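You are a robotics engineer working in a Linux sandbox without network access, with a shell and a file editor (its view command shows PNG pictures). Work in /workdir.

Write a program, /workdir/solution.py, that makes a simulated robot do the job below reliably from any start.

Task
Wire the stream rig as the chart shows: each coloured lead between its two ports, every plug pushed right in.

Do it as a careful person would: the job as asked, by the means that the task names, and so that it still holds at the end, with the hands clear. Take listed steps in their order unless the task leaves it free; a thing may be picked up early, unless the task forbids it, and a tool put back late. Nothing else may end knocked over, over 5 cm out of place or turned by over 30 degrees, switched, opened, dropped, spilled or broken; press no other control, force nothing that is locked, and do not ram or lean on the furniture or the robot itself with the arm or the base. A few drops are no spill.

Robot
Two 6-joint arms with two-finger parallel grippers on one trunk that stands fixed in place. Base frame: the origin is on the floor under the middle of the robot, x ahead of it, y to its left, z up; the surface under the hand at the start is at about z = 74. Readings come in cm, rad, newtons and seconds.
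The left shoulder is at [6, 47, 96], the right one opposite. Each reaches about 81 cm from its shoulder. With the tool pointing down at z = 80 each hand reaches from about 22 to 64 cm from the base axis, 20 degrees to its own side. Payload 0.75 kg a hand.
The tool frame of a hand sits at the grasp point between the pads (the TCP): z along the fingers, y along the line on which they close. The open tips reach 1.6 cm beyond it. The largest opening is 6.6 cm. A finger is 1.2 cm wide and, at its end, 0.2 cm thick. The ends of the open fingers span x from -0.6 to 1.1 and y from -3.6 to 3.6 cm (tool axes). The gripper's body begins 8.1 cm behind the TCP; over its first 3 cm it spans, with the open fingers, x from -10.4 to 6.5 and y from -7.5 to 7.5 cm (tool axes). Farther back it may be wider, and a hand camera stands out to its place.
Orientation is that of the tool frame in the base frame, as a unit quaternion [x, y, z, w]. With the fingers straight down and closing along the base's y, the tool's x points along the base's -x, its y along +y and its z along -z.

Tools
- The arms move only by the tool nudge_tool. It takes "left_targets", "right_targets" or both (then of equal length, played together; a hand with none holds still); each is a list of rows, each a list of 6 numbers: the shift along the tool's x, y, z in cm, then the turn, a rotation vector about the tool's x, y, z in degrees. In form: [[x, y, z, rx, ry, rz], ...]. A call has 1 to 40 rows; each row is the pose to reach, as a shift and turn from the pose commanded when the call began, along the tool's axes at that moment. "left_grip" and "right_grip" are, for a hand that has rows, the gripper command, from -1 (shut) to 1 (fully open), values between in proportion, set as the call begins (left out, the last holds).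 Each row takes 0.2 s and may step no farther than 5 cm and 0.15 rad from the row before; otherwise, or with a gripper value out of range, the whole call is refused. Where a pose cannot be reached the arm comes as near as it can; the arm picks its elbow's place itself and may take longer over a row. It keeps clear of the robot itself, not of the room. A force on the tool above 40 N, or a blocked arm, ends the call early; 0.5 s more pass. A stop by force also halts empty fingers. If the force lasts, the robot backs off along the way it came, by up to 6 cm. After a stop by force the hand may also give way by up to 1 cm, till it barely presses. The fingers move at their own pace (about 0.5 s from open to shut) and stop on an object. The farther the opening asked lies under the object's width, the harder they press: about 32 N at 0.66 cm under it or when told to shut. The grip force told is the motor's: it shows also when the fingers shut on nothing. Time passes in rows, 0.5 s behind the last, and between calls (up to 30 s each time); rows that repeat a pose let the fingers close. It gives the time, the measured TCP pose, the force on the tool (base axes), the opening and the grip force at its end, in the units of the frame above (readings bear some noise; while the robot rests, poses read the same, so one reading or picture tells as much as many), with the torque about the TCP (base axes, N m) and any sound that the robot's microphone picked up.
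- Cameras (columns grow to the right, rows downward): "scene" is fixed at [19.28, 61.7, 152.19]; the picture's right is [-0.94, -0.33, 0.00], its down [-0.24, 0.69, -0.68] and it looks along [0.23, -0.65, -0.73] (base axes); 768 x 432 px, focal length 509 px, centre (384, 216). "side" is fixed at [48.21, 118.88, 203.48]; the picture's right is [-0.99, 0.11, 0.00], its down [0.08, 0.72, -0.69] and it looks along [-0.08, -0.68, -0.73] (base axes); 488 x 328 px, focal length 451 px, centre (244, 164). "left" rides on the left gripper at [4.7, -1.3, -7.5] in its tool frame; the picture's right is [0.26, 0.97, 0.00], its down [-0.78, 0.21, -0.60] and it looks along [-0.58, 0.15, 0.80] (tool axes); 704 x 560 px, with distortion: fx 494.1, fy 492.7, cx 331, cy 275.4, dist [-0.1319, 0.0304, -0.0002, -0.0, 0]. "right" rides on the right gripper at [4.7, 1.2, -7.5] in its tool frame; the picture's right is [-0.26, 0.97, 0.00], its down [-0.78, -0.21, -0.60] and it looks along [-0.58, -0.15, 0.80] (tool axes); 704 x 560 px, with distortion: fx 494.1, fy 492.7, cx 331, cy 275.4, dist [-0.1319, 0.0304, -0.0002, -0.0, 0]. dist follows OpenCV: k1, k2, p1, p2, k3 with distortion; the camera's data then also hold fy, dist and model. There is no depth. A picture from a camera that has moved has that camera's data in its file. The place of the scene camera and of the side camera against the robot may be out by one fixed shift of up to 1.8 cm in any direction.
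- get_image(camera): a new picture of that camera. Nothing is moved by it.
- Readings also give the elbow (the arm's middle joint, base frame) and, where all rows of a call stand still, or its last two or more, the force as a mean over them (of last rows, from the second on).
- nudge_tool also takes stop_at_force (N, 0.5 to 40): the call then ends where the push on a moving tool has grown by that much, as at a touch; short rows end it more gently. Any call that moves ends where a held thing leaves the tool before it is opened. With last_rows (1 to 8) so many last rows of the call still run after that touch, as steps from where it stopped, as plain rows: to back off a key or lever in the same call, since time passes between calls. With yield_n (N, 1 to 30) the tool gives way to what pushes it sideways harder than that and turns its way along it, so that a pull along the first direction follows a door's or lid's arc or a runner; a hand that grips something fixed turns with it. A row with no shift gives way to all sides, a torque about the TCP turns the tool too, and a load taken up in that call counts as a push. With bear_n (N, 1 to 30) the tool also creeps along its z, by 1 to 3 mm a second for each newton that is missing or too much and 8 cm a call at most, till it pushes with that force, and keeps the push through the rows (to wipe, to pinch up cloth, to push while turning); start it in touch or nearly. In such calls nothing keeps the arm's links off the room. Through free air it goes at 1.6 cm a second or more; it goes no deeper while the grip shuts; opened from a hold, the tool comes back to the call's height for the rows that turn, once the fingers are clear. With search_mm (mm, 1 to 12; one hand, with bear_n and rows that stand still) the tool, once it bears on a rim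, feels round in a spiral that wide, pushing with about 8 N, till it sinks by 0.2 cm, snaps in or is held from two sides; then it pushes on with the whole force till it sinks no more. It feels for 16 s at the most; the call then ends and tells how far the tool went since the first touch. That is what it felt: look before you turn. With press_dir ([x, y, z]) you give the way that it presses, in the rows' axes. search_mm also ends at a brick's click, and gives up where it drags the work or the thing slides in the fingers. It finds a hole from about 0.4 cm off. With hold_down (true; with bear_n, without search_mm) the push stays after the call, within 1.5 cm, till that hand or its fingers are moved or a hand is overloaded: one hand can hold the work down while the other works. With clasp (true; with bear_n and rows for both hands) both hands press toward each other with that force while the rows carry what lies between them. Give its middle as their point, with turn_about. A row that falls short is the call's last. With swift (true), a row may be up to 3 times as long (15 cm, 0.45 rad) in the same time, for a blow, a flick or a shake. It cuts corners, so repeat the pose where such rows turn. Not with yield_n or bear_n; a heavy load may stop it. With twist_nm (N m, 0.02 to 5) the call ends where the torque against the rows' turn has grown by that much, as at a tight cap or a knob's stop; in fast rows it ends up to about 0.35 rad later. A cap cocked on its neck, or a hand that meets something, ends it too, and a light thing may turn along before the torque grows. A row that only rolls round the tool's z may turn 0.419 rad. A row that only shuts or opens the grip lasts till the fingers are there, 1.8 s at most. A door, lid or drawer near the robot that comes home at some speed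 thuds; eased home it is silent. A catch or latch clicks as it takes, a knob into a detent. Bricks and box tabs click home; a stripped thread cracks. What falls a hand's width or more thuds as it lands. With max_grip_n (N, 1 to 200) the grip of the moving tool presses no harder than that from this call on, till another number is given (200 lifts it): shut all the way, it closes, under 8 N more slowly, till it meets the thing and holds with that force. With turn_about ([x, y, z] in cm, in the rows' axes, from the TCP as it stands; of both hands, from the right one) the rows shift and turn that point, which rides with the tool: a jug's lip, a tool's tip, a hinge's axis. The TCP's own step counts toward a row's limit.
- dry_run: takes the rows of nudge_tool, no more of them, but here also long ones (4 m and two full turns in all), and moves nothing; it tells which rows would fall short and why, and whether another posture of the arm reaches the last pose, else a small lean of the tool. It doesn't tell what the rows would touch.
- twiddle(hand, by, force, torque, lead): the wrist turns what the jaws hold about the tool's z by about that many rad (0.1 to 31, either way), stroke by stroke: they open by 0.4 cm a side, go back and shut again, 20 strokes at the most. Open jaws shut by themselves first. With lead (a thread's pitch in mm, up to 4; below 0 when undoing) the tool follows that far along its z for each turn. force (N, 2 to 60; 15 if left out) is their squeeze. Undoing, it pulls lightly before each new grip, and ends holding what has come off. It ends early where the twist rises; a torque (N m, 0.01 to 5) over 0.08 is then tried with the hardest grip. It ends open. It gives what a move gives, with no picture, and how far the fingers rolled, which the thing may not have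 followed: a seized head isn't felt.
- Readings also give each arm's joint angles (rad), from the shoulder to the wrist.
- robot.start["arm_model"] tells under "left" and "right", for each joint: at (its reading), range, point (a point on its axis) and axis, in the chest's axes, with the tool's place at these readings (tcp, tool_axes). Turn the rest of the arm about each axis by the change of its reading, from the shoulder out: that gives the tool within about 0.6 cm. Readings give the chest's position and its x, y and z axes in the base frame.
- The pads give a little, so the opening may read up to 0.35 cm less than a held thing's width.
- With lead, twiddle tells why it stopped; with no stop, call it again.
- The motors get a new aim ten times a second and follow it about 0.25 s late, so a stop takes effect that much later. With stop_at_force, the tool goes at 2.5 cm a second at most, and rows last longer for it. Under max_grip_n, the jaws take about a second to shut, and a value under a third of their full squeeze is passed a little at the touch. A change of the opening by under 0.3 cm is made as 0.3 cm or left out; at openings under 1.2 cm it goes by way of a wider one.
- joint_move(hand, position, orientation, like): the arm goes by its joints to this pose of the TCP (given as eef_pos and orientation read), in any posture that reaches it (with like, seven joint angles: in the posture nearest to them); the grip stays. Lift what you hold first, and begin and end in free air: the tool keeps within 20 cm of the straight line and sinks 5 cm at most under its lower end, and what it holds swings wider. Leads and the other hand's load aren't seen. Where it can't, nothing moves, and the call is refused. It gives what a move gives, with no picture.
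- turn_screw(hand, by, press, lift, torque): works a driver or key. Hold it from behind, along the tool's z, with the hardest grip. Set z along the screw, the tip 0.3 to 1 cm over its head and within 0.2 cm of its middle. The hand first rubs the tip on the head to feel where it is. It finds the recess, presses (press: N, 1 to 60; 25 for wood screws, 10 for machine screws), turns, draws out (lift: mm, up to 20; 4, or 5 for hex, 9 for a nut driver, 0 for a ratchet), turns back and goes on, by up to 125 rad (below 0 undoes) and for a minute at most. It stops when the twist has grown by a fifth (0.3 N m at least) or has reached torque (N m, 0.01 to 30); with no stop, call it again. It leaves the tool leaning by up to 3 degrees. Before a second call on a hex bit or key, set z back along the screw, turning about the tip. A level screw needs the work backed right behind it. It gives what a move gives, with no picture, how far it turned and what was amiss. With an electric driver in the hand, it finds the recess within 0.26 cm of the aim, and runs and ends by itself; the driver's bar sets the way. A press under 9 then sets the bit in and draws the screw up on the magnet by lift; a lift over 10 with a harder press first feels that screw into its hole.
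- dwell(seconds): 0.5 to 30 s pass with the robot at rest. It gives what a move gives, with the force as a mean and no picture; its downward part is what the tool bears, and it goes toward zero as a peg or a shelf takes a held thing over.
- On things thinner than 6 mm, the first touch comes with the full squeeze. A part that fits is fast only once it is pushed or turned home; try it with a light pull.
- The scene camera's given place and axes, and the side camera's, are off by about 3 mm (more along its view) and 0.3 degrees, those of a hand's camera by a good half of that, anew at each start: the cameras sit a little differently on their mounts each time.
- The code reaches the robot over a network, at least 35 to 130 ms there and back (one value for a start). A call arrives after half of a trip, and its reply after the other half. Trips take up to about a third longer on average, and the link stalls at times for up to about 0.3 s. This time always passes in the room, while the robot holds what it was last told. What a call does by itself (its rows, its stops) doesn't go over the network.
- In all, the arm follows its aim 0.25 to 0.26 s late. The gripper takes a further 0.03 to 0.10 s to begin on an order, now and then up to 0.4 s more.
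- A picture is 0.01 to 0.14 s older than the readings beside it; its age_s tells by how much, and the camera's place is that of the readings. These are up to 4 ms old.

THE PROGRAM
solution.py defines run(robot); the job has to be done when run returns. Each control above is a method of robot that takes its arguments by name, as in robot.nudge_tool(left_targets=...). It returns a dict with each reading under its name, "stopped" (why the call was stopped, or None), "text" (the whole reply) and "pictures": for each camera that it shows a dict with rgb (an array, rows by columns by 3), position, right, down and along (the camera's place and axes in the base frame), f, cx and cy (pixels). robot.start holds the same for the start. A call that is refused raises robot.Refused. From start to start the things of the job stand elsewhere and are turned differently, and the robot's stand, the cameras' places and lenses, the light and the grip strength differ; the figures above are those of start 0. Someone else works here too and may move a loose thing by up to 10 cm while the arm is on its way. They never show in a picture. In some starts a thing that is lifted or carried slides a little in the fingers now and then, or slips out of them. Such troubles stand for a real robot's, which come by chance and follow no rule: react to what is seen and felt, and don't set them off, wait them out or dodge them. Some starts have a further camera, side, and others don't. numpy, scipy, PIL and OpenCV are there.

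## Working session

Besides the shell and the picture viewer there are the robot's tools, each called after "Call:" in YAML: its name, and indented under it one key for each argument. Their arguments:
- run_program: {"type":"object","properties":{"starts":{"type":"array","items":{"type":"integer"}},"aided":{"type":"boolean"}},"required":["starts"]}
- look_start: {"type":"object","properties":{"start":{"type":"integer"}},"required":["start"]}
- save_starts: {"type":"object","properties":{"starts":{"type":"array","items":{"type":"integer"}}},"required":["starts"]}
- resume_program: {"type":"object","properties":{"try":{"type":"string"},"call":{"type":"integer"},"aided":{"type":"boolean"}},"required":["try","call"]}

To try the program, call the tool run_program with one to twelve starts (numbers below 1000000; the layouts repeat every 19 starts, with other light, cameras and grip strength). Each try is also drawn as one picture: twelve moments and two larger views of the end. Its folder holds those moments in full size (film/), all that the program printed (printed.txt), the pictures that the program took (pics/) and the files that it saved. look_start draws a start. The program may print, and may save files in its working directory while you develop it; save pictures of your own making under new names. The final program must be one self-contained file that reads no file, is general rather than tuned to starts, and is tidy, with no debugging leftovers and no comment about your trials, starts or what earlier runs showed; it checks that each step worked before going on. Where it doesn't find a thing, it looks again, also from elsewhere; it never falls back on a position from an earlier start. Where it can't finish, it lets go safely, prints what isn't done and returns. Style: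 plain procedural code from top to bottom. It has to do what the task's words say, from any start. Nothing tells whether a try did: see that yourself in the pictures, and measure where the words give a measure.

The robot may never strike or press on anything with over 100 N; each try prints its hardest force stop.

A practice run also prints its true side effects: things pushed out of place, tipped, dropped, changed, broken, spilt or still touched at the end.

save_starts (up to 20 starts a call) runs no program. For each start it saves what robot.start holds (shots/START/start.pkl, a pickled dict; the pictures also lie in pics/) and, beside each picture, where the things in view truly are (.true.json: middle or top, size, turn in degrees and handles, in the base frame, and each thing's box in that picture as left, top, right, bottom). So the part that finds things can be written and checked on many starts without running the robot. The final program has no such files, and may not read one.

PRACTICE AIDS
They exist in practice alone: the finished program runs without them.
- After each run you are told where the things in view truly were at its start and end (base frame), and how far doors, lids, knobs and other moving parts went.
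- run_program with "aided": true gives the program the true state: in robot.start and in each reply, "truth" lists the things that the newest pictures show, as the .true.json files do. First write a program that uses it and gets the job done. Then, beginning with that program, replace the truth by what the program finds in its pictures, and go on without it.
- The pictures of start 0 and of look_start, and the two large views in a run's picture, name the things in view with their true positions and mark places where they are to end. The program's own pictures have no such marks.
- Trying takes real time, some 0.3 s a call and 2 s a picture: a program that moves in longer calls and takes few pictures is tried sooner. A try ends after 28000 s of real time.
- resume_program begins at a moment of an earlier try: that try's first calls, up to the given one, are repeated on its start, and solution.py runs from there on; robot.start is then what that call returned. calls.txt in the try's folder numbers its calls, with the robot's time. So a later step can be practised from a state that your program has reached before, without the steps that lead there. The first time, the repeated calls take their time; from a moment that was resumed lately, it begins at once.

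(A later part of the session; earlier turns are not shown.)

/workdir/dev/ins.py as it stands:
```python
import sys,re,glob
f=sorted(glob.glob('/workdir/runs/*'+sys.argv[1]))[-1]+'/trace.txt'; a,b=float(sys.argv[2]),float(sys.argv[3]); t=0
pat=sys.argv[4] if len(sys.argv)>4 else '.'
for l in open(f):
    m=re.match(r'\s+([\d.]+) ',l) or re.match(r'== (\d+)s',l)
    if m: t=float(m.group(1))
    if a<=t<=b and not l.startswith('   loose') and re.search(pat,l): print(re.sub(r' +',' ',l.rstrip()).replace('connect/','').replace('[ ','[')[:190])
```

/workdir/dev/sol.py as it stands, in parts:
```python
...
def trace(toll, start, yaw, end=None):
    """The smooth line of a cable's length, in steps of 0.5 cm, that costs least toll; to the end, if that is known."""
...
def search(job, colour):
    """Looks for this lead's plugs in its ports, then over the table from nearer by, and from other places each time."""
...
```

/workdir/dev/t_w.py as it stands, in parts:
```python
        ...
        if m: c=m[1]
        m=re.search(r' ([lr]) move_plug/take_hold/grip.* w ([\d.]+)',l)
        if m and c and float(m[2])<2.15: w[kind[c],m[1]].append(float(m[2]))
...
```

```bash
cd /workdir/dev; python3 ins.py 051_start79 860 1080 | grep -v -E "travel/swing|park" | cut -c1-200 | sed -e 's/line_up\/creep\/press/creep/; s/plug_in\/shove\/press/SHOVE/; s/move_plug\///; s/plug_in\///' | head -150
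```

```text
== 860s Rr(-10.1,6.1,-44;0.98)
 pic 93 l find_again/look marks 38 True [0.04 0.01 -0.03]
 again Rr(-10.0,6.2,-45;0.97) z 0.5 [-45. 7. -1.]
 take left 30 [0.7 0.7] 0.2
 869.0 l take_hold/settle/go [-10.23 6.2 4.03] [-46. 0. 23.] F [-5. 5. 2.] w 3.1
 869.8 l take_hold/settle/go [-10.41 6.47 3.92] [-45. 0. 23.] F [5. -7. -4.] w 3.1
 870.6 l take_hold/settle/go [-10.21 6.59 4.2 ] [-45. 0. 23.] F [5. -8. -4.] w 3.1
 872.2 l lower/settle/go [-10.37 6.55 3.56] [-45. -0. 23.] F [1. -1. 3.] w 3.1
 873.3 l lower/settle/go [-10.36 6.5 2.63] [-45. -0. 23.] F [-3. 6. 2.] w 3.1
 874.1 l lower/settle/go [-10.29 6.51 2.11] [-45. -0. 22.] F [-4. 3. 3.] w 3.1
 875.1 l take_hold/grip [-10.27 6.41 2.11] [-45. 0. 23.] F [-2. 4. 3.] w 1.59
 876.9 l handle/go [-10.29 6.43 10.67] [-45. 0. 22.] F [0. 0. -4.] w 1.59 | tip [-8.34 4.88 4.87] [-45.3 7.7 0.5]
 878.9 l swing/go [-6.93 -0.7 11.18] [-0. -0. 30.] F [-5. 10. 0.] w 1.59 | tip [-3.96 -0.31 5.76] [-0.1 0.1 -0.2]
 880.3 l line_up/go [-5.95 -0.57 5.77] [0. 0. 30.] F [-5. 10. 1.] w 1.59 | tip [-2.99 -0.16 0.35] [0.2 0.2 0.2]
 881.5 l creep [-4.99 -0.67 5.56] [0. -0. 30.] F [-7. 12. 1.] w 1.59 | tip [-2.02 -0.26 0.16] [0.2 -0.2 -0.2]
 882.8 l creep [-4.19 -0.45 5.46] [0. -0. 30.] F [-7. 12. 2.] w 1.59 | tip [-1.22 -0.05 0.05] [0.2 -0.1 -0.2]
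 pic 94 l line_up/see_held/look marks 4 True [0.05 -0.01 0.01]
 held at [-2.14 -0.46 4.26] ypr [-0.1 -0.2 -0.1] match 1.00 seen 0.52 shift [-0.1 -0.02 0.14] [-0.3 0.1 0.1]
 884.4 l creep [-3.79 -0.49 5.31] [0. 0. 30.] F [-7. 12. 2.] w 1.59 | tip [-0.92 -0.1 0.03] [-0.2 0.2 0.1]
 885.4 l creep [-3.31 -0.46 5.2 ] [0. 0. 30.] F [-6. 13. 2.] w 1.59 | tip [-0.44 -0.07 -0.08] [-0.1 0.2 0.1]
 886.4 l creep [-2.97 -0.63 5.22] [0. 0. 30.] F [-10. 14. 2.] w 1.59 | tip [-0.11 -0.25 -0.06] [-0.3 0.3 0.2]
 888.0 l SHOVE [-2.97 -0.66 5.19] [-0. 0. 30.] F [-12. 11. 2.] w 1.59 | tip [-0.1 -0.3 -0.1] [-0.6 0.4 0.1]
 890.0 l SHOVE [-2.98 -0.76 5.13] [-0. 0. 30.] F [-8. -3. 3.] w 1.59 | tip [-0.11 -0.4 -0.15] [-0.7 0.3 0.2]
 shove 7 USB False
 pic 95 l see_held/look marks 5 True [0.05 0.01 0.02]
 held at [-1.04 -0.79 3.97] ypr [-0.9 1.1 0.2] match 0.98 seen 0.52 shift [-0.09 -0.03 0.04] [-0.1 0.9 -0. ]
 892.6 l ease [-3.01 -0.8 5. ] [-0. -0. 30.] F [-0. -1. 1.] w 1.59 | tip [-0.22 -0.47 -0.23] [-0.6 0.8 -0.2]
 893.7 l go [-4.42 -0.7 4.53] [-0. 0. 30.] F [9. -15. -4.] w 1.59 | tip [-1.64 -0.37 -0.74] [-0.8 1.3 0.4]
 894.7 l line_up/go [-6.06 -0.75 5.63] [0. -0. 31.] F [8. -14. -3.] w 1.59 | tip [-3.26 -0.39 0.42] [-0.2 0.1 -0. ]
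 896.7 l creep [-4.53 -0.51 5.81] [1. -0. 31.] F [-6. 11. 1.] w 1.59 | tip [-1.72 -0.15 0.63] [0.1 -0.4 -0.4]
 897.7 l creep [-3.99 -0.58 5.27] [1. -0. 31.] F [-7. 12. 1.] w 1.59 | tip [-1.18 -0.21 0.08] [0.2 -0.2 -0.3]
 pic 96 l line_up/see_held/look marks 5 True [0.06 -0. 0. ]
 held at [-1.96 -0.58 4.14] ypr [0.1 -1.4 -0.3] match 0.96 seen 0.52 shift [0.04 0.01 0. ] [0. -1.2 -0. ]
 899.4 l creep [-3.72 -0.29 5.22] [0. 0. 30.] F [-4. 9. 1.] w 1.59 | tip [-0.9 0.08 -0.02] [-0.1 0.1 0.2]
 900.4 l creep [-3.25 -0.25 5.32] [1. 0. 30.] F [-7. 13. 1.] w 1.59 | tip [-0.42 0.14 0.08] [0.2 0.1 0.3]
 901.4 l creep [-2.95 -0.34 5.31] [0. 0. 29.] F [-9. 12. 1.] w 1.59 | tip [-0.13 0.04 0.06] [-0.1 0.3 0.4]
 903.0 l SHOVE [-2.74 -0.44 5.28] [0. 0. 29.] F [-14. 14. 2.] w 1.59 | tip [0.08 -0.08 0.02] [-0.2 0.4 0.3]
 903.9 l SHOVE [-2.71 -0.49 5.28] [1. 0. 29.] F [-17. 17. 4.] w 1.59 | tip [0.1 -0.11 0.02] [0.1 0.5 0.4]
 905.9 l SHOVE [-2.67 -0.51 5.11] [0. 0. 30.] F [-13. 5. 4.] w 1.59 | tip [0.15 -0.14 -0.13] [-0.3 0.2 0.3]
 shove 7 USB False
 pic 97 l see_held/look marks 5 True [0.05 0. 0.01]
 held at [-0.83 -0.5 4.06] ypr [0.1 -0.6 0.3] match 0.98 seen 0.52 shift [-0.11 -0.01 0.1 ] [0.4 -0.6 -0.1]
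 908.2 l ease [-2.7 -0.48 5.16] [0. 0. 30.] F [-11. 15. 0.] w 1.59 | tip [0.01 -0.11 0.02] [0.2 -0.5 0.3]
 909.4 l go [-3.86 -0.52 4.99] [0. 1. 30.] F [9. -14. -3.] w 1.59 | tip [-1.15 -0.15 -0.14] [0.2 -0.5 0.5]
 910.4 l line_up/go [-5.91 -0.62 5.47] [-0. 0. 29.] F [7. -14. -4.] w 1.59 | tip [-3.2 -0.28 0.33] [-0.3 -0.3 -0. ]
 912.3 l creep [-4.33 -0.52 5.93] [0. -1. 29.] F [-8. 12. 1.] w 1.59 | tip [-1.63 -0.17 0.77] [0.3 -0. -0.8]
 913.5 l creep [-4.17 -0.54 5.28] [-0. 0. 29.] F [-6. 12. 2.] w 1.59 | tip [-1.47 -0.2 0.12] [-0.1 0.1 -0.1]
 pic 98 l line_up/see_held/look marks 7 True [0.05 -0.01 -0.03]
 held at [-2.13 -0.54 4.06] ypr [0.2 -1.4 -0.1] match 1.00 seen 0.54 shift [0.12 0.03 -0.05] [0.2 -1.4 -0.1]
 915.1 l creep [-3.7 -0.17 5.3 ] [-0. 1. 28.] F [-7. 12. 1.] w 1.59 | tip [-0.91 0.22 0.05] [-0. 0. 0.3]
 916.1 l creep [-3.23 -0.12 5.43] [-0. 0. 28.] F [-8. 12. 2.] w 1.59 | tip [-0.44 0.26 0.18] [-0. 0.1 0.3]
 917.2 l creep [-2.88 -0.36 5.28] [-0. 1. 27.] F [-8. 13. 2.] w 1.59 | tip [-0.09 0.01 0.02] [-0.3 0.3 0.4]
 918.8 l SHOVE [-2.69 -0.48 5.28] [-0. 0. 27.] F [-15. 16. 5.] w 1.59 | tip [0.09 -0.11 0. ] [-0. 0.4 0.2]
 920.8 l SHOVE [-2.66 -0.49 5.14] [-0. 0. 28.] F [-8. -4. 5.] w 1.59 | tip [0.13 -0.13 -0.12] [-0.3 0.1 0.2]
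 shove 7 USB False
 pic 99 l see_held/look marks 5 True [0.04 0.01 0.01]
 held at [-0.79 -0.48 4.04] ypr [-0.1 -0.7 0.1] match 1.00 seen 0.53 shift [-0.07 -0.01 0.08] [0.2 -0.6 -0. ]
 923.2 l ease [-2.67 -0.47 5.18] [-0. 0. 28.] F [-6. 9. 1.] w 1.59 | tip [0.05 -0.09 0.01] [0.1 -0.5 0.3]
 924.4 l go [-3.98 -0.63 5.19] [-0. 0. 27.] F [9. -15. -3.] w 1.59 | tip [-1.26 -0.25 0.01] [0.2 -0.2 0.1]
 925.4 l line_up/go [-5.94 -0.7 5.52] [-0. -0. 27.] F [8. -14. -3.] w 1.59 | tip [-3.23 -0.34 0.34] [-0.1 -0.2 -0.2]
 927.3 l creep [-4.41 -0.51 5.9 ] [-0. -0. 27.] F [-8. 12. 2.] w 1.59 | tip [-1.69 -0.15 0.72] [0. -0.4 -0.3]
 928.6 l creep [-4.05 -0.32 5.34] [-0. 0. 27.] F [-8. 11. 1.] w 1.59 | tip [-1.34 0.05 0.14] [0.1 0.1 -0. ]
 pic 100 l line_up/see_held/look marks 6 True [0.06 -0.03 -0.01]
 held at [-2.11 -0.32 4.05] ypr [0.1 -0.7 0.2] match 1.00 seen 0.53 shift [0.07 0.02 -0.03] [0.1 -1. 0. ]
 930.2 l creep [-3.64 0.01 5.13] [-0. 0. 26.] F [2. -4. 1.] w 1.59 | tip [-0.88 0.4 -0.13] [0.3 0. 0. ]
 931.4 l creep [-3.15 -0.1 5.5 ] [-0. -0. 26.] F [-8. 12. 1.] w 1.59 | tip [-0.39 0.28 0.24] [0.1 -0.1 -0.4]
 932.4 l creep [-2.81 -0.38 5.37] [-0. -0. 26.] F [-10. 13. 0.] w 1.59 | tip [-0.05 -0.01 0.11] [-0. 0.1 -0.3]
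 934.1 l SHOVE [-2.69 -0.46 5.34] [-1. 0. 26.] F [-12. 12. 2.] w 1.59 | tip [0.06 -0.1 0.06] [-0.3 0.3 0.1]
 936.1 l SHOVE [-2.59 -0.45 5.32] [-1. 1. 26.] F [-19. 14. 4.] w 1.59 | tip [0.16 -0.08 0.05] [-0.2 0.2 0.4]
 shove 7 USB False
 pic 101 l see_held/look marks 5 True [0.04 -0. 0.02]
 held at [-0.73 -0.46 4.09] ypr [-0.2 2.2 0.3] match 1.00 seen 0.53 shift [-0.04 -0.01 -0.03] [-0.1 2.1 -0.1]
 938.5 l ease [-2.61 -0.41 5.32] [-1. 1. 26.] F [-6. 7. 1.] w 1.59 | tip [0.1 -0.05 -0. ] [-0.4 2.1 0.4]
 939.7 l go [-3.88 -0.4 5.49] [-1. 1. 26.] F [9. -15. -3.] w 1.59 | tip [-1.18 -0.04 0.15] [-0.3 2.3 0.4]
 940.7 l line_up/go [-6.17 -0.82 5.53] [-1. 0. 28.] F [9. -14. -4.] w 1.59 | tip [-3.41 -0.46 0.3 ] [-0.2 0. -0. ]
 942.7 l creep [-4.41 -0.32 5.8 ] [-0. -0. 28.] F [-7. 12. 1.] w 1.59 | tip [-1.64 0.05 0.58] [0.2 -0.3 -0.4]
 943.8 l creep [-4.03 -0.4 5.21] [-0. 0. 28.] F [-8. 12. 1.] w 1.59 | tip [-1.27 -0.04 -0.01] [0. 0.1 -0.2]
 pic 102 l line_up/see_held/look marks 6 True [0.06 -0.02 -0.04]
 held at [-2.09 -0.41 4.02] ypr [0.1 -0.8 -0.2] match 1.00 seen 0.54 shift [0.04 0.01 -0.01] [0. -0.8 0. ]
 945.4 l creep [-3.62 -0.18 5.23] [-0. 0. 27.] F [-8. 13. 0.] w 1.59 | tip [-0.84 0.2 -0.04] [-0. 0.1 0.2]
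 946.5 l creep [-3.21 -0.26 5.36] [-0. 0. 27.] F [-7. 12. 2.] w 1.59 | tip [-0.43 0.13 0.09] [0.2 0.2 0.2]
 947.5 l creep [-2.92 -0.32 5.27] [-0. 0. 27.] F [-9. 13. 1.] w 1.59 | tip [-0.14 0.06 0.02] [0.1 -0. 0. ]
 949.1 l SHOVE [-2.68 -0.47 5.27] [-1. 0. 27.] F [-15. 15. 3.] w 1.59 | tip [0.1 -0.11 0.01] [-0.3 0.2 0.2]
 949.9 l SHOVE [-2.67 -0.48 5.27] [-0. 1. 27.] F [-16. 16. 3.] w 1.59 | tip [0.1 -0.09 0. ] [0. 0.3 0.3]
 951.9 l SHOVE [-2.52 -0.47 5.16] [-1. 1. 27.] F [-17. 14. 1.] w 1.59 | tip [0.26 -0.1 -0.1 ] [-0.3 0.1 0.5]
 953.9 l SHOVE [-2.39 -0.46 5.04] [-1. 0. 28.] F [-6. -12. 5.] w 1.59 | tip [0.39 -0.09 -0.21] [-0.3 -0.3 0.2]
 955.9 l SHOVE [-2.36 -0.47 5.01] [-1. 1. 28.] F [-17. -2. 3.] w 1.59 | tip [0.42 -0.11 -0.24] [-0.6 -0.3 0.4]
 957.3 l SHOVE [-2.36 -0.41 5.03] [-1. 1. 28.] F [-8. 14. 0.] w 1.59 stopped in row 4 (left hand): the arm was blocked; the commanded pose is now the | tip [0.43 -0.04 -0.22] [
 shove 7 USB False
 pic 103 l see_held/look marks 5 True [0.05 -0.02 -0.02]
 held at [-0.63 -0.46 4.05] ypr [-0.2 -2.6 0.4] match 0.98 seen 0.54 shift [-0.22 -0.03 0.23] [0.1 -2.2 -0.2]
 958.6 l ease [-2.35 -0.41 5.03] [-1. 1. 28.] F [-7. 12. 1.] w 1.59 | tip [0.21 -0.06 0.04] [-0.2 -2.5 0.5]
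 960.1 l go [-4.05 -0.58 4.49] [-1. 1. 28.] F [9. -12. -3.] w 1.59 | tip [-1.49 -0.27 -0.5 ] [-1. -2.4 0.7]
 961.1 l line_up/go [-5.53 -0.49 5.33] [-0. 1. 25.] F [8. -13. -4.] w 1.59 | tip [-3. -0.13 0.25] [0.3 -0.3 0.3]
 962.9 l creep [-4.32 -0.38 5.65] [-0. -0. 25.] F [-8. 12. 1.] w 1.59 | tip [-1.8 -0.03 0.56] [0.3 0.1 -0.4]
 963.9 l creep [-3.87 -0.46 5.2 ] [-1. 0. 25.] F [-8. 13. 1.] w 1.59 | tip [-1.35 -0.13 0.1 ] [-0.3 -0. -0.1]
 pic 104 l line_up/see_held/look marks 7 True [0.07 -0.01 -0.02]
 held at [-2.04 -0.49 4.08] ypr [-0.7 -1.1 -0. ] match 0.98 seen 0.54 shift [0.11 0.02 -0.05] [-0.5 -1. 0.1]
!! AMISS the red plug sits badly in the fingers
 put None
 965.5 l put_down/swing/go [-9.4 -0.7 5.27] [-1. 0. 24.] F [6. -13. -3.] w 1.59 | tip [-6.8 -0.37 0.09] [-0.8 0.2 -0.1]
 967.0 l put_down/settle/go [-8.89 -0.19 2.31] [-0. -0. 24.] F [-1. 2. 2.] w 1.59 | tip [-6.29 0.16 -2.86] [-0.3 -0.1 -0.5]
 967.8 l put_down/settle/go [-8.95 -0.32 1.99] [-1. 0. 24.] F [-5. 11. 3.] w 1.59 | tip [-6.34 0.02 -3.18] [-0.7 -0.1 0.2]
 968.8 l put_down/let_go/grip [-8.98 -0.46 2.04] [-1. 1. 25.] F [-5. 11. 4.] w 2.78 | tip [-6.37 -0.12 -3.12] [-0.8 -0.4 0.3]
 970.0 l put_down/let_go/go [-9.88 -0.43 4.37] [-1. 1. 24.] F [6. -11. -6.] w 2.81
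 pic 105 l survey/look marks 55 True [-0.02 -0.02 0.01]
 pic 106 r survey/look marks 52 True [-0.03 0.05 0.01]
 plan #21 | un Y<R
 moves 0.0 Rr Bl>24 Br Bl
== 974s Rr(-8.1,2.3,-44;0.98)
 pic 107 l find_again/look marks 42 True [0.02 -0.01 -0. ]
 again Rr(-8.1,2.0,-39;0.92) z 0.54 [-39. 15. -0.]
 take left 40 [0.45 0.7 ] 0.2
 983.5 l take_hold/settle/go [-8.34 1.94 4.91] [-39. -0. 26.] F [-5. 6. 0.] w 2.81
 984.5 l take_hold/settle/go [-8.59 2.02 4.54] [-39. 0. 25.] F [0. 0. 1.] w 2.81
 985.3 l take_hold/settle/go [-8.48 2.13 4.54] [-39. 0. 25.] F [3. -3. -2.] w 2.81
 986.9 l lower/settle/go [-8.53 2.47 3.21] [-39. -0. 25.] F [-1. 2. 2.] w 2.81
 988.0 l lower/settle/go [-8.66 2.14 3.02] [-39. 0. 25.] F [-4. 6. 2.] w 2.81
 989.0 l lower/settle/go [-8.49 2.05 2.54] [-39. -0. 25.] F [-4. 4. 3.] w 2.78
 990.0 l take_hold/grip [-8.4 2.01 2.57] [-39. -0. 25.] F [-2. 3. 3.] w 1.62
 991.6 l handle/go [-8.26 2.2 10.42] [-39. 0. 25.] F [-1. 0. -4.] w 1.62 | tip [-6.22 0.97 4.09] [-38.7 15.1 0.1]
 993.6 l swing/go [-7.47 -0.85 11.35] [-0. -0. 40.] F [-4. 10. 1.] w 1.62 | tip [-4.37 -0.46 5.76] [-0.1 0.2 -0.1]
 995.0 l line_up/go [-6.1 -0.5 6.05] [0. -0. 40.] F [-4. 10. 3.] w 1.62 | tip [-2.99 -0.09 0.48] [0.3 -0.1 -0. ]
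 996.4 l creep [-4.91 -0.68 5.69] [0. 0. 40.] F [-6. 10. 2.] w 1.62 | tip [-1.8 -0.28 0.12] [0. -0.1 0.1]
 997.5 l creep [-4.54 -0.5 5.54] [0. 0. 40.] F [-5. 7. 2.] w 1.62 | tip [-1.42 -0.08 -0.03] [0.3 -0.1 0.2]
 pic 108 l line_up/see_held/look marks 5 True [0.03 0.01 -0.02]
 held at [-2.47 -0.5 4.15] ypr [0.1 0.7 0.1] match 0.96 seen 0.57 shift [-0.23 -0.03 0.14] [-0.1 0.8 -0. ]
 999.2 l creep [-3.88 -0.44 5.46] [0. 0. 41.] F [-6. 11. 3.] w 1.62 | tip [-0.98 -0.05 0.04] [0.1 0.2 0.2]
 1000.2 l creep [-3.29 -0.17 5.41] [0. 0. 41.] F [-5. 7. 2.] w 1.62 | tip [-0.39 0.23 -0.02] [0.3 0.2 0.4]
 1001.5 l creep [-3.04 -0.49 5.43] [0. 0. 41.] F [-6. 8. 3.] w 1.62 | tip [-0.14 -0.12 0.02] [-0.1 0. 0.2]
 1003.1 l SHOVE [-3.02 -0.53 5.39] [0. 0. 41.] F [-10. 6. 6.] w 1.59 | tip [-0.13 -0.15 -0.03] [-0.1 0.1 0.2]
 1005.1 l SHOVE [-2.99 -0.58 5.37] [0. 0. 41.] F [-18. 12. 6.] w 1.59 | tip [-0.1 -0.2 -0.04] [-0. 0.1 0.3]
 shove 7 USB False
 pic 109 l see_held/look marks 5 True [0.03 0.05 0. ]
 held at [-0.86 -0.52 4.02] ypr [-0. -1.5 0.3] match 0.94 seen 0.57 shift [0.1 0.01 -0.01] [-0. -1.5 0. ]
 1007.5 l ease [-3.01 -0.55 5.42] [0. 1. 41.] F [-10. 17. 3.] w 1.59 | tip [-0.02 -0.14 0.01] [0.3 -1.4 0.5]
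 1008.5 l go [-4.43 -0.72 4.79] [0. 1. 41.] F [7. -14. -4.] w 1.59 | tip [-1.43 -0.32 -0.62] [-0. -1.4 0.6]
 1009.6 l line_up/go [-6.11 -0.68 5.82] [-0. -0. 40.] F [4. -8. -4.] w 1.59 | tip [-3.15 -0.32 0.35] [-0.5 -0.2 -0.1]
 1011.4 l creep [-4.81 -0.49 5.98] [0. -0. 40.] F [-6. 11. 3.] w 1.59 | tip [-1.85 -0.1 0.51] [0.1 -0.1 -0.2]
 1012.5 l creep [-4.19 -0.37 5.61] [0. -0. 39.] F [-6. 11. 1.] w 1.59 | tip [-1.24 0.03 0.12] [0.2 0.2 -0.1]
 pic 110 l line_up/see_held/look marks 4 True [0.03 -0.02 -0.03]
 held at [-2.18 -0.4 4.21] ypr [0.2 0.7 -0.1] match 0.96 seen 0.57 shift [-0.08 -0.02 0.03] [0. 0.7 -0. ]
 1014.0 l creep [-3.83 -0.47 5.4 ] [0. -0. 39.] F [-5. 12. 2.] w 1.59 | tip [-0.95 -0.1 -0.07] [0.3 0.7 -0.3]
 1015.1 l creep [-3.25 -0.52 5.36] [-0. 0. 40.] F [-6. 11. 2.] w 1.59 | tip [-0.36 -0.16 -0.09] [-0.2 0.3 0.2]
 1016.1 l creep [-3.05 -0.55 5.36] [-0. 0. 40.] F [-6. 12. 2.] w 1.59 | tip [-0.16 -0.2 -0.07] [-0.2 0.1 0.1]
 1017.7 l SHOVE [-3.03 -0.57 5.34] [-0. 0. 40.] F [-14. 16. 6.] w 1.59 | tip [-0.14 -0.22 -0.1 ] [-0.4 0.2 0.3]
 1019.7 l SHOVE [-3. -0.58 5.32] [-0. 0. 40.] F [-13. 4. 4.] w 1.59 | tip [-0.12 -0.22 -0.13] [-0.2 0.3 0.2]
 shove 7 USB False
 pic 111 l see_held/look marks 4 True [0.03 0.02 0.02]
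 held at [-0.93 -0.55 4.01] ypr [-0.3 -2.2 0.3] match 0.94 seen 0.57 shift [0.05 0.01 0.05] [-0.1 -2.4 0. ]
```

```bash
cd /workdir; cat src/2_arm.py
```

```text
# ---- The arms and their errors ----

HANDS = ("left", "right")
SIDE = {"left": 1, "right": -1}
JOINTS = [0, 1, 3, 4, 5, 6]
DOWN = np.diag([-1.0, 1.0, -1.0])
# Where the search for the rig begins, in the base frame.
RIG_GUESS = np.array([52.0, 0, 74.0])
# The spreads of the 28 errors: the rig's place and turn, then for each arm its joints' offsets and its camera's slip.
PRIOR = np.r_[8, 10, 0.05, 0.05, np.tile([0.03, 0.015, 0.015, 0.06, 0.05, 0.06] + [0.2] * 3 + [0.004] * 3, 2)]
# What these errors leave unexplained in a camera's pose.
JITTER = np.diag([0.04] * 3 + [0.0012] * 3) ** 2


def attitude(tilt, yaw=0.0):
    """The hand's orientation: fingers down, then swung forward by tilt and turned about the vertical by yaw."""
    return turn([0, 0, yaw]) @ turn([0, -tilt, 0]) @ DOWN


def load_arm(start, hand):
    model, chest = start["arm_model"][hand], frame(np.transpose(start["chest axes"]), start["chest position"])
    axes = np.array(model["axis"])[JOINTS] @ chest[:3, :3].T
    return {"at": np.array(model["at"])[JOINTS], "range": np.array(model["range"])[JOINTS],
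            "points": apply(chest, np.array(model["point"])[JOINTS]),
            "axes": axes / np.linalg.norm(axes, axis=1)[:, None],
            "tool": chest @ frame(Rotation.from_matrix(np.transpose(model["tool_axes"])).as_matrix(), model["tcp"])}


def forward(arm, angles):
    """The tool's pose (base frame) at these joint angles, the joints' places, and the tool's motion for each joint."""
    pose, points, axes = np.eye(4), [], []
    for point, axis, rotation in zip(arm["points"], arm["axes"], turn(arm["axes"] * (angles - arm["at"])[:, None])):
        points.append(apply(pose, point))
        axes.append(pose[:3, :3] @ axis)
        pose = pose @ frame(rotation, point - rotation @ point)
    pose = pose @ arm["tool"]
    return pose, np.array(points), np.vstack([np.cross(axes, pose[:3, 3] - np.array(points)).T, np.transpose(axes)])


def solve(arm, goal, angles):
    """The joint angles that bring the tool to the goal (base frame), or None."""
    for _ in range(40):
        pose, _, motion = forward(arm, angles)
        miss = step_between(pose, goal)
        if np.abs(miss * [1, 1, 1, 20, 20, 20]).max() < 0.003:
            return angles
        change = np.linalg.solve(motion, miss)
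        angles = np.clip(angles + change * min(1, 0.4 / np.abs(change).max()), *arm["range"].T)
    return None


def part(hand):
    """Which of the errors are this arm's."""
    return slice(4, 16) if hand == "left" else slice(16, 28)


def rig_pose(job):
    return frame(turn([0, 0, job.errors[3]]), RIG_GUESS + job.errors[:3])


def read_pose(job, hand):
    return frame(Rotation.from_quat(job.reading[f"{hand}_orientation"]).as_matrix(), job.reading[f"{hand}_eef_pos"])


def angles_of(job, hand):
    """The joints' readings, refined by the tool's read pose."""
    angles = np.array(job.reading[f"{hand}_joint angles"])[JOINTS]
    finer = solve(job.arms[hand], read_pose(job, hand), angles)
    return angles if finer is None or abs(finer - angles).max() > 0.1 else finer


def tool_pose(job, hand):
    """Where the hand truly is."""
    return inverse(rig_pose(job)) @ forward(job.arms[hand], angles_of(job, hand) + job.errors[part(hand)][:6])[0]


def mount(job, hand):
    slip = job.errors[part(hand)][6:]
    return MOUNT[hand] @ frame(turn(slip[3:]), slip[:3])


def expected_camera(job, hand, angles, carried):
    """The camera's pose and its slopes against the errors; carried is its read pose on the tool."""
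    to_rig, own = inverse(rig_pose(job)), job.errors[part(hand)]
    tool, points, motion = forward(job.arms[hand], angles + own[:6])
    camera = to_rig @ tool @ carried @ frame(turn(own[9:]), own[6:9])
    axes, slopes = to_rig[:3, :3] @ motion[3:], np.zeros((6, len(PRIOR)))
    slopes[:3, :3], slopes[:, 3] = -to_rig[:3, :3], [camera[1, 3], -camera[0, 3], 0, 0, 0, -1]
    sweep = np.cross(axes.T, camera[:3, 3] - apply(to_rig, points)).T
    slopes[:, part(hand)] = np.c_[np.vstack([sweep, axes]), np.kron(np.eye(2), camera[:3, :3])]
    return camera, slopes


def calibrate(job, rounds):
    """Fits the errors to all sightings of the rig so far."""
    for _ in range(rounds):
        stiffness, pull = np.diag(PRIOR ** -2.0), -job.errors / PRIOR ** 2
        for hand, angles, carried, camera, weight in job.sightings:
            expected, slopes = expected_camera(job, hand, angles, carried)
            miss = step_between(expected, camera)
            weight = weight / (1 + miss @ weight @ miss / 60) if len(job.sightings) > 8 else weight
            stiffness, pull = stiffness + slopes.T @ weight @ slopes, pull + slopes.T @ weight @ miss
        job.doubt = np.linalg.inv(stiffness)
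        job.errors = job.errors + job.doubt @ pull


def study(job, hand, picture):
    """Finds where a hand's picture was taken from, and learns the arm's errors from it."""
    view, angles = develop(picture, hand, job.reading[f"{hand}_width"]), angles_of(job, hand)
    carried = inverse(forward(job.arms[hand], angles)[0]) @ view["read"]
    guess, slopes = expected_camera(job, hand, angles, carried)
    spread = slopes @ job.doubt @ slopes.T + JITTER
    vague = np.sqrt(np.trace(spread[:3, :3])) / 20 + np.sqrt(np.trace(spread[3:, 3:]))
    if vague < 0.02:
        camera, evidence, misses = locate(view, guess, 4 * spread, guess, (10, 4))
    else:
        twists = (0, -0.06, 0.06, -0.12, 0.12) if vague > 0.06 else (0,)
        reach = int(np.clip(vague * 900, 40, 240)) // 5 * 5
        options = [rough_camera(view, guess @ frame(turn([0, 0, twist])), reach) for twist in twists]
        rough, _ = max(options, key=lambda option: option[1])
        camera, evidence, misses = locate(view, guess, 4 * spread, rough, (20, 10, 4))
    marks = (misses < 1).sum()
    if marks < (3 if vague < 0.02 else 15) or marks <= 0.6 * len(misses):
        return view | {"camera": guess}
    job.sightings.append((hand, angles, carried, camera, evidence @ np.linalg.inv(np.eye(6) + JITTER @ evidence)))
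    calibrate(job, 4 if vague > 0.02 else 1)
    return view | {"camera": camera}


def look(job, hand):
    return study(job, hand, job.robot.get_image(camera=hand)["pictures"][hand])


# ---- Which poses a hand can hold ----

TRUNK_X = 17.5
# Corners of one half of the gripper's body and camera, in the tool's frame.
HAND_BODY = np.array([[-10.6, 2.5, -8.1], [-10.6, 2.5, -14], [-3.5, 7.5, -8.1], [3.5, 7.5, -8.1], [6.5, 3, -8.1],
                      [5, 3, -6.8], [4, 4, -20]])


def posture(job, hand, goal, seed=None):
    """The true joint angles at which the hand is at the goal (None out of reach), and how far the arm is stretched."""
    arm, goal = job.arms[hand], rig_pose(job) @ goal
    wrist = apply(goal, [0, 0, -20]) - arm["points"][1]
    stretch = np.linalg.norm(wrist)
    if stretch > 60.3:
        return None, stretch
    if seed is None:
        bearing = np.arctan2(abs(wrist[1]), wrist[0])
        seed = np.array([bearing, 0.3, 1.8, 0, 1.0, bearing])
        pose, _, motion = forward(arm, seed)
        seed[5] += motion[3:, 5] @ step_between(pose, goal)[3:]
    return solve(arm, goal, seed), stretch


def hand_points(opening):
    shares = np.linspace(0, 1, 9)[:, None]
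    finger = np.vstack([FINGER[a] + shares * (FINGER[b] - FINGER[a]) for a, b in ((1, 0), (1, 5), (2, 4))])
    half = np.vstack([finger + [0, opening / 2, 0], HAND_BODY])
    return np.vstack([half, half * [1, -1, 1]])


def clearance(goal, opening):
    """The least gap between the hand and the rig, the wall or (leaving out the fingers) the table."""
    points = apply(goal, hand_points(opening))
    to_boxes = np.max([-points[:, 0], points[:, 2] - TOP_Z, abs(points[:, 1]) - RIG_WIDTH / 2 - 2], 0)
    return min(to_boxes.min(), WALL_X - 0.5 - points[:, 0].max(), points[hand_points(0)[:, 2] < -6.5, 2].min() - 0.8)


def cramped(job, goal):
    """Whether the hand, down at the table at this pose, would meet the robot's own body."""
    return apply(rig_pose(job) @ goal, hand_points(0))[:, 0].min() < TRUNK_X


def strain(job, hand, goal, opening):
    """A cost for holding this pose: infinite if it can't be held, high near the arm's limits."""
    if clearance(goal, opening) < 0.25:
        return np.inf
    angles, stretch = posture(job, hand, goal)
    if angles is None or stretch > 59.9 or angles[4] < 0.22 or abs(angles[3]) > 2.2 or abs(angles[5]) > 2.85:
        return np.inf
    return max(0, stretch - 56) ** 2 / 4 + 12 * max(0, 0.55 - angles[4])


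# ---- Moving ----

TRAVEL_Z, WIDE_OPEN = 9.5, 6.6
# How far friction holds each joint behind its command, and how stiff it is (N cm / rad).
PLAY = np.array([3.2, 12.5, 6.5, 2, 2.5, 2.5]) / 1000
STIFFNESS = np.array([80, 350, 300, 50, 120, 50]) * 100


def nudge(job, hand, rows, opening=None, **options):
    """One call of the robot's tool; gives why it was stopped, or None."""
    if opening is not None:
        options[f"{hand}_grip"] = float(np.clip(2 * opening / WIDE_OPEN - 1, -1, 1))
    try:
        job.reading = job.robot.nudge_tool(**{f"{hand}_targets": rows}, **options)
    except job.robot.Refused as refusal:
        raise Amiss(str(refusal))
    if job.reading["stopped"]:
        job.lag[hand] = np.zeros(6)
    return job.reading["stopped"]


def grip(job, hand, opening):
    nudge(job, hand, [[0.0] * 6], opening)
    return job.reading[f"{hand}_width"]


def drive(job, hand, aim, pace, opening=None):
    """Moves the joints' command to these angles, along a straight line of the tool, by pace cm a row."""
    arm = job.arms[hand]
    move = inverse(forward(arm, angles_of(job, hand) + job.lag[hand])[0]) @ forward(arm, aim)[0]
    shift, spin = move[:3, 3], Rotation.from_matrix(move[:3, :3]).as_rotvec()
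    count = int(min(40, max(1, np.ceil(np.linalg.norm(shift) / pace), np.ceil(np.linalg.norm(spin) / 0.12))))
    rows = [(np.r_[shift, np.degrees(spin)] * k / count).tolist() for k in range(1, count + 1)]
    return nudge(job, hand, rows, opening)


def angles_for(job, hand, goal):
    """The joint readings at which the hand is at the goal, on the way from where it is."""
    offsets, start = job.errors[part(hand)][:6], tool_pose(job, hand)
    angles, way = angles_of(job, hand) + offsets, step_between(start, goal)
    for share in np.linspace(0, 1, 2 + int(np.abs(way / [12, 12, 12, 0.4, 0.4, 0.4]).max()))[1:]:
        angles, _ = posture(job, hand, shifted(start, share * way), angles)
        if angles is None:
            raise Amiss(f"the {hand} hand can't reach {goal[:3, 3].round(1)}")
    return angles - offsets


def go(job, hand, goal, pace=3.0, opening=None):
    """One straight move to the goal, with each joint aimed beyond it by the lag that its friction causes."""
    angles = angles_for(job, hand, goal)
    change = angles - angles_of(job, hand)
    lag = np.where(abs(change) > 0.2 * PLAY, np.sign(change) * PLAY, np.clip(job.lag[hand], -PLAY, PLAY))
    stop = drive(job, hand, angles + lag, pace, opening)
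    if stop:
        raise Amiss(stop)
    job.lag[hand] = lag


def press(job, hand, goal, point, force, lag):
    """Aims the soft joints so that, with the hand at the goal, this point of the tool pushes straight at the rig."""
    angles = angles_for(job, hand, goal)
    tool, _, motion = forward(job.arms[hand], angles)
    push = rig_pose(job)[:3, 0] * force
    aim = angles + lag + motion.T @ np.r_[push, np.cross(tool[:3, :3] @ point, push)] / STIFFNESS
    if not drive(job, hand, aim, 0.35):
        job.lag[hand] = aim - angles_of(job, hand)


def ease(job, hand):
    """Takes the push off the joints, with the hand staying where it is."""
    lag = np.clip(job.lag[hand], -PLAY, PLAY)
    if not drive(job, hand, angles_of(job, hand) + lag, 0.7):
        job.lag[hand] = lag


def creep(job, hand, goal, lag, senses, gain):
    """A short step in which each joint keeps its sense; gives the lag anew, as the joints that moved have shown it."""
    before = angles_of(job, hand)
    press(job, hand, goal, np.zeros(3), 0, lag)
    return lag + gain * ((angles_of(job, hand) - before) * senses > 0.0008) * (job.lag[hand] - lag)


def settle(job, hand, goal, tolerance, tries, pace, opening=None):
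    """Moves to the goal and corrects till the hand is within the tolerance; gives the distance that is left."""
    for _ in range(tries):
        go(job, hand, goal, pace, opening)
        left, opening = np.linalg.norm(tool_pose(job, hand)[:3, 3] - goal[:3, 3]), None
        if left < tolerance:
            break
    return left


def swing(job, hand, goal, pace=3.0, opening=None):
    """A move through free air; a wide turn goes by way of the posture that lies halfway."""
    here, there = tool_pose(job, hand), posture(job, hand, goal)[0]
    if there is not None:
        now = angles_of(job, hand) + job.errors[part(hand)][:6]
        if abs(there - now).max() > 1.8:
            halfway = inverse(rig_pose(job)) @ forward(job.arms[hand], (now + there) / 2)[0]
            go(job, hand, frame(halfway[:3, :3], (here + goal)[:3, 3] / 2 + [-2, 0, 2]), pace, opening)
    go(job, hand, goal, pace, opening)


def travel(job, hand, goal, opening=None):
    """Takes the empty hand over the leads to the goal."""
    here = tool_pose(job, hand)
    if here[2, 3] < TRAVEL_Z - 1.5:
        go(job, hand, raised(here, TRAVEL_Z))
    if goal[2, 3] < TRAVEL_Z - 1.5:
        swing(job, hand, raised(goal, TRAVEL_Z), 4.0, opening)
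    swing(job, hand, goal, 4.0, opening)


def park(job, hand):
    """Takes the hand up out of the other's way, to where its camera looks straight down on its half of the table."""
    side = SIDE[hand]
    goal = frame(np.diag([-side, side, -1.0]), [-13.2, 20 * side, 51]) @ inverse(MOUNT[hand])
    if np.linalg.norm(tool_pose(job, hand)[:3, 3] - goal[:3, 3]) > 4:
        travel(job, hand, goal, WIDE_OPEN)


def take_turn(job, hand):
    """Parks the other hand."""
    park(job, HANDS[hand == "left"])
```

```bash
cd /workdir; grep -l search_mm dev/*.py old/* -r 2>/dev/null | head; grep -l search_mm runs/*/calls.txt | head; cd dev; cat > t_shv.py <<'EOF'
import re,glob,collections,sys
st=collections.defaultdict(list)
for d in sorted(glob.glob('/workdir/runs/04[3-5]_*')+glob.glob('/workdir/runs/05*')):
    try: L=open(d+'/trace.txt').read()
    except: continue
    for blk in L.split('\n== ')[1:]:
        if 'push_again' in blk.split('\n')[0]: continue
        s=re.findall(r'shove (\d+) (\w+) (\w+)',blk); t=re.search(r'take (left|right) (-?\d+)',blk)
        if s and t: st[int(s[0][0]),s[0][1],t[1]].append((len(s),s[-1][2]=='True'))
for k in sorted(st):
    v=st[k]; print(k,len(v),'mean tries %.1f'%(sum(a for a,b in v)/len(v)),'first %.2f'%(sum(a==1 and b for a,b in v)/len(v)),'gave up',sum(not b for a,b in v))
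EOF
python3 t_shv.py
```

```text
(0, 'LAN', 'left') 48 mean tries 1.1 first 0.92 gave up 1
(1, 'VIDEO', 'left') 47 mean tries 1.0 first 0.96 gave up 0
(2, 'VIDEO', 'left') 48 mean tries 1.1 first 0.85 gave up 0
(3, 'USB', 'left') 48 mean tries 1.2 first 0.81 gave up 0
(4, 'LAN', 'left') 47 mean tries 1.3 first 0.81 gave up 0
(5, 'LAN', 'left') 47 mean tries 1.3 first 0.70 gave up 0
(6, 'LAN', 'left') 33 mean tries 1.2 first 0.82 gave up 0
(6, 'LAN', 'right') 14 mean tries 1.1 first 0.86 gave up 0
(7, 'USB', 'left') 31 mean tries 2.7 first 0.06 gave up 5
(7, 'USB', 'right') 25 mean tries 2.3 first 0.16 gave up 1
(8, 'USB', 'left') 2 mean tries 1.5 first 0.50 gave up 0
(8, 'USB', 'right') 45 mean tries 2.2 first 0.13 gave up 1
(9, 'USB', 'right') 46 mean tries 1.8 first 0.43 gave up 0
(10, 'JACK', 'right') 46 mean tries 1.0 first 1.00 gave up 0
(11, 'JACK', 'right') 46 mean tries 1.0 first 0.98 gave up 1
(12, 'JACK', 'right') 47 mean tries 1.0 first 0.96 gave up 1
(13, 'JACK', 'right') 46 mean tries 1.0 first 0.98 gave up 0
```

```bash
cd /workdir/dev; python3 ins.py 051_start79 1209 1272 | grep -v -E "travel/swing|park" | cut -c1-220 | sed -e 's/line_up\/creep\/press/creep/; s/plug_in\/shove\/press/SHOVE/; s/move_plug\///; s/plug_in\///' | head -70; grep -n "^PLUGS\|^HOLES\|^PORTS" -A6 ../src/1_core.py ../src/3_plug.py | head -50
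```

```text
 pic 131 l survey/look marks 53 True [-0.03 -0.01 0.01]
 pic 132 r survey/look marks 49 True [-0.05 0.03 0. ]
 plan #24 | un K<B R<B
 moves 0.0 Bl
== 1209s Bl(-8.2,26.8,16;0.97)
 pic 133 l find_again/look marks 39 True [-0.05 -0.02 0.05]
 again Bl(-8.0,26.9,19;0.63) z 0.76 [19. -1. -6.]
 take left 10 [0.7 0.45] 0.2
 1216.4 l take_hold/settle/go [-8.08 27.17 4.25] [20. -0. 11.] F [-5. 2. 1.] w 2.7
 1217.2 l take_hold/settle/go [-8.18 26.86 3.92] [19. -0. 11.] F [-3. 3. 3.] w 2.7
 1218.2 l lower/settle/go [-8.19 26.8 2.93] [19. -0. 11.] F [-2. 2. 2.] w 2.7
 1219.0 l lower/settle/go [-8.15 27.05 2.31] [20. 0. 10.] F [-4. 3. 3.] w 2.7
 1220.0 l lower/settle/go [-8.28 27.08 1.9 ] [20. -0. 11.] F [0. -1. 4.] w 2.7
 1221.1 l take_hold/grip [-8.3 27. 1.81] [19. -0. 11.] F [2. -1. 5.] w 1.42
 1222.9 l handle/go [-8.48 26.73 10.94] [19. -0. 11.] F [0. 0. -5.] w 1.42 | tip [-5.92 -7.59 5.85] [19.2 -0.5 -0.3]
 1224.1 l swing/go [-6.54 35.22 11.07] [0. -0. 10.] F [7. -2. -2.] w 1.42 | tip [-3.85 0.03 5.94] [0.3 0.1 -0.2]
 1225.7 l line_up/go [-6.04 34.64 5.43] [-0. 0. 10.] F [1. -1. 2.] w 1.42 | tip [-3.34 -0.56 0.32] [-0.2 -0.2 0.2]
 1227.5 l creep [-4.52 35.09 5.25] [0. -0. 10.] F [-5. 1. 2.] w 1.42 | tip [-1.84 -0.1 0.11] [0.2 0.4 -0.1]
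 1228.7 l creep [-4.03 35.13 5.17] [0. 0. 10.] F [-4. 2. 1.] w 1.42 | tip [-1.34 -0.06 0.05] [0.1 0. 0.2]
 pic 134 l line_up/see_held/look marks 4 True [-0. -0.01 0.06]
 held at [-1.68 35.23 3.89] ypr [-0.7 4.4 0.1] match 0.94 seen 0.35 shift [0.8 0.05 -0.27] [-0.8 4.5 -0. ]
 1230.0 l creep [-4.29 35.24 4.52] [1. 0. 14.] F [5. -2. -3.] w 1.42 | tip [-0.71 0.12 -0.73] [0. 0.9 0.2]
 1231.0 l creep [-4.17 35.19 4.61] [1. 0. 14.] F [-3. 1. -2.] w 1.42 | tip [-0.59 0.08 -0.62] [0.1 0.5 0.2]
 1232.2 l creep [-3.34 34.91 5.22] [1. 0. 15.] F [-7. 2. 1.] w 1.42 | tip [0.25 -0.21 0.02] [-0.1 0. 0.2]
 1233.5 l SHOVE [-3.33 34.84 5.01] [0. 0. 14.] F [-17. 4. 5.] w 1.39 | tip [0.25 -0.31 -0.23] [-0.5 0.7 0.3]
 1234.5 l SHOVE [-3.31 34.82 4.98] [-0. 0. 14.] F [-23. 3. 5.] w 1.39 | tip [0.27 -0.35 -0.27] [-0.8 1. 0.4]
 shove 0 LAN False
 pic 135 l see_held/look marks 3 True [-0.04 0.04 0.06]
 held at [-0.9 34.91 3.91] ypr [-1.2 1.2 0.4] match 0.94 seen 0.35 shift [-0.05 -0.01 0.05] [-0.2 0.5 0. ]
 1236.2 l ease [-3.33 34.81 5. ] [0. 0. 13.] F [-8. 3. 1.] w 1.39 | tip [0.19 -0.36 -0.24] [-0.7 1.8 0.4]
 1237.2 l go [-4.6 34.68 4.94] [-0. 0. 14.] F [6. -3. -4.] w 1.39 | tip [-1.07 -0.51 -0.27] [-1. 1.5 0.2]
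 1238.2 l line_up/go [-6.79 34.8 5.54] [1. 0. 15.] F [6. -3. -3.] w 1.39 | tip [-3.23 -0.32 0.4 ] [-0. 0.2 0.3]
 1240.0 l creep [-5.67 35.09 5.2 ] [1. -0. 15.] F [-4. 1. 3.] w 1.39 | tip [-2.12 -0.06 0.07] [-0.3 0. 0. ]
 1241.3 l creep [-4.48 34.99 5.32] [1. -0. 15.] F [-5. 1. 1.] w 1.39 | tip [-0.91 -0.13 0.21] [0.3 -0.2 -0.3]
 pic 136 l line_up/see_held/look marks 4 True [-0.02 0.01 0.04]
 held at [-2.11 35.07 4.38] ypr [0.1 0. -0.5] match 0.97 seen 0.35 shift [-0.05 -0.01 0.04] [-0.1 0.3 -0.1]
 1243.0 l creep [-4.3 35.27 5.13] [1. -0. 16.] F [-4. 2. 2.] w 1.39 | tip [-0.78 0.14 0.06] [0.2 0. -0. ]
 1244.0 l creep [-3.87 35.12 5.07] [1. -0. 16.] F [-6. 1. 1.] w 1.39 | tip [-0.35 -0. 0.02] [0.3 -0.2 -0. ]
 1245.0 l creep [-3.22 35.21 5.02] [1. 0. 16.] F [-6. 1. 1.] w 1.39 | tip [0.3 0.07 -0.04] [0. -0.2 0. ]
 1246.2 l SHOVE [-2.92 35.14 4.95] [1. 0. 15.] F [-14. 3. 6.] w 1.39 | tip [0.59 0.01 -0.15] [0.1 0.5 0.3]
 1247.1 l SHOVE [-2.84 35.1 4.92] [1. 0. 15.] F [-12. 2. 5.] w 1.39 | tip [0.67 -0.04 -0.18] [-0. 0.5 0.1]
 1248.2 l SHOVE [-2.71 35.1 4.87] [1. 0. 15.] F [-17. 2. 4.] w 1.39 | tip [0.8 -0.02 -0.24] [0.1 0.6 0.1]
 1249.2 l SHOVE [-2.68 35.08 4.85] [1. 0. 15.] F [-20. 2. 2.] w 1.39 | tip [0.83 -0.04 -0.25] [0.3 0.5 0.1]
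 1250.2 l SHOVE [-2.63 35.09 4.85] [1. 0. 15.] F [-24. 2. 3.] w 1.39 | tip [0.88 -0.05 -0.24] [-0. 0.4 0.2]
 1251.2 l SHOVE [-2.56 35.07 4.83] [1. 0. 15.] F [-27. 2. 0.] w 1.39 | tip [0.95 -0.07 -0.25] [-0. 0.2 0.1]
 1252.2 l SHOVE [-2.49 35.04 4.8 ] [1. 0. 15.] F [-35. 4. -1.] w 1.39 | tip [1.02 -0.1 -0.28] [-0.1 0.2 0.2]
 shove 0 LAN False
 pic 137 l see_held/look marks 3 True [-0.02 0.05 0.08]
 held at [-0.19 35.21 3.96] ypr [0.2 -0.6 0.1] match 1.00 seen 0.34 shift [-0.08 0.01 0.09] [0.3 -0.6 -0.2]
 1254.6 l ease [-2.49 35.08 4.82] [1. 0. 15.] F [-1. 0. -2.] w 1.39 | tip [0.94 -0.04 -0.16] [0.2 -0.4 0. ]
 pic 138 l see_held/look marks 3 True [0.01 0. 0.05]
 held at [-0.21 35.2 3.99] ypr [0.4 -0.6 -0.2] match 1.00 seen 0.36 shift [-0.04 -0. 0.04] [0.2 -0. -0.2]
 1256.1 l SHOVE [-2.5 35.13 4.89] [1. 0. 15.] F [-6. 2. -10.] w 1.39 | tip [0.89 -0.01 -0.09] [0.1 0.1 -0.2]
 1257.1 l SHOVE [-2.48 35.13 4.88] [0. 0. 15.] F [-14. 1. -6.] w 1.39 | tip [0.91 -0.02 -0.1 ] [-0.1 0.1 -0. ]
 1258.1 l SHOVE [-2.48 35.12 4.88] [0. 0. 15.] F [-19. 2. -7.] w 1.39 | tip [0.91 -0.03 -0.1 ] [-0.1 0.1 -0. ]
 1259.1 l SHOVE [-2.47 35.12 4.87] [0. 0. 15.] F [-25. 2. -7.] w 1.39 | tip [0.92 -0.03 -0.11] [-0.1 0.1 -0. ]
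 1260.2 l SHOVE [-2.45 35.1 4.86] [0. 0. 15.] F [-24. 0. -5.] w 1.39 | tip [0.94 -0.05 -0.12] [-0.1 0.1 -0. ]
 1261.2 l SHOVE [-2.38 35.07 4.85] [0. 0. 15.] F [-29. 0. -5.] w 1.42 | tip [1.02 -0.09 -0.11] [-0.4 -0.1 -0.1]
 shove 0 LAN False
 pic 139 l see_held/look marks 2 False [-0.02 0.05 0.06]
 held at [-0.18 35.15 3.92] ypr [-0.3 0.2 -0.2] match 1.00 seen 0.36 shift [-0.07 0.01 -0.04] [0.1 0.4 -0.2]
 1263.5 l ease [-2.38 35.12 4.87] [0. 0. 15.] F [-1. -2. -1.] w 1.39 | tip [0.95 -0.03 -0.14] [-0.3 0.3 -0.3]
 1264.7 l go [-2.94 35.3 5.37] [0. -1. 17.] F [26. -8. -14.] w 1.42 | tip [0.42 0.12 0.5 ] [-0.3 -2.1 -1.3]
!! AMISS the blue plug did not go into CONSOLE LAN
 put None
 1265.6 l put_down/swing/go [-3.57 35.28 5.55] [-0. -1. 17.] F [-7. 1. 4.] w 1.39 stopped in row 2 (left hand): the force on the tool passed its limit at 40 N (th | tip [-0.21 0.08 0.67] [-0
!! AMISS stopped in row 2 (left hand): the force on the tool passed its limit at 40 N (the readings are from after the stop); the commanded pose is now the measured one
 1266.5 l recover/grip [-3.4 35.42 5.6 ] [-0. -1. 17.] F [-4. 1. 2.] w 3.19
 pic 140 l survey/look marks 48 True [-0.02 -0.04 0.02]
 pic 141 r survey/look marks 47 True [-0.04 0.03 0.01]
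../src/1_core.py:86:HOLES = {"LAN": (1.29, 0.91), "VIDEO": (1.52, 0.56), "USB": (1.33, 0.56), "JACK": (0.73, 0.73)}
../src/1_core.py-87-TEXELS = 40
../src/1_core.py-88-
../src/1_core.py-89-
../src/1_core.py-90-def stamp(sheet, shape, y, height, width, tall, colour):
../src/1_core.py-91-    """Paints a 0..1 shape, stretched to width x tall cm, on a sheet about the point (y, height)."""
../src/1_core.py-92-    scale = np.array([width / shape.shape[1], tall / shape.shape[0]]) * TEXELS
--
../src/3_plug.py:5:PLUGS = {"LAN": dict(long=2.58, wide=1.51, tall=1.41, edge=0.2, tip=1.15),
../src/3_plug.py-6-         "USB": dict(long=2.97, wide=1.68, tall=1.12, edge=0.17, tip=0.92),
../src/3_plug.py-7-         "VIDEO": dict(long=2.97, wide=2.08, tall=1.2, edge=0.19, tip=0.92),
../src/3_plug.py-8-         "JACK": dict(long=3.18, wide=1.5, tall=1.5, edge=0.1, tip=3.0)}
../src/3_plug.py-9-BOOT, LEAD_SPAN = 0.9, 35.0
../src/3_plug.py-10-
../src/3_plug.py-11-
```

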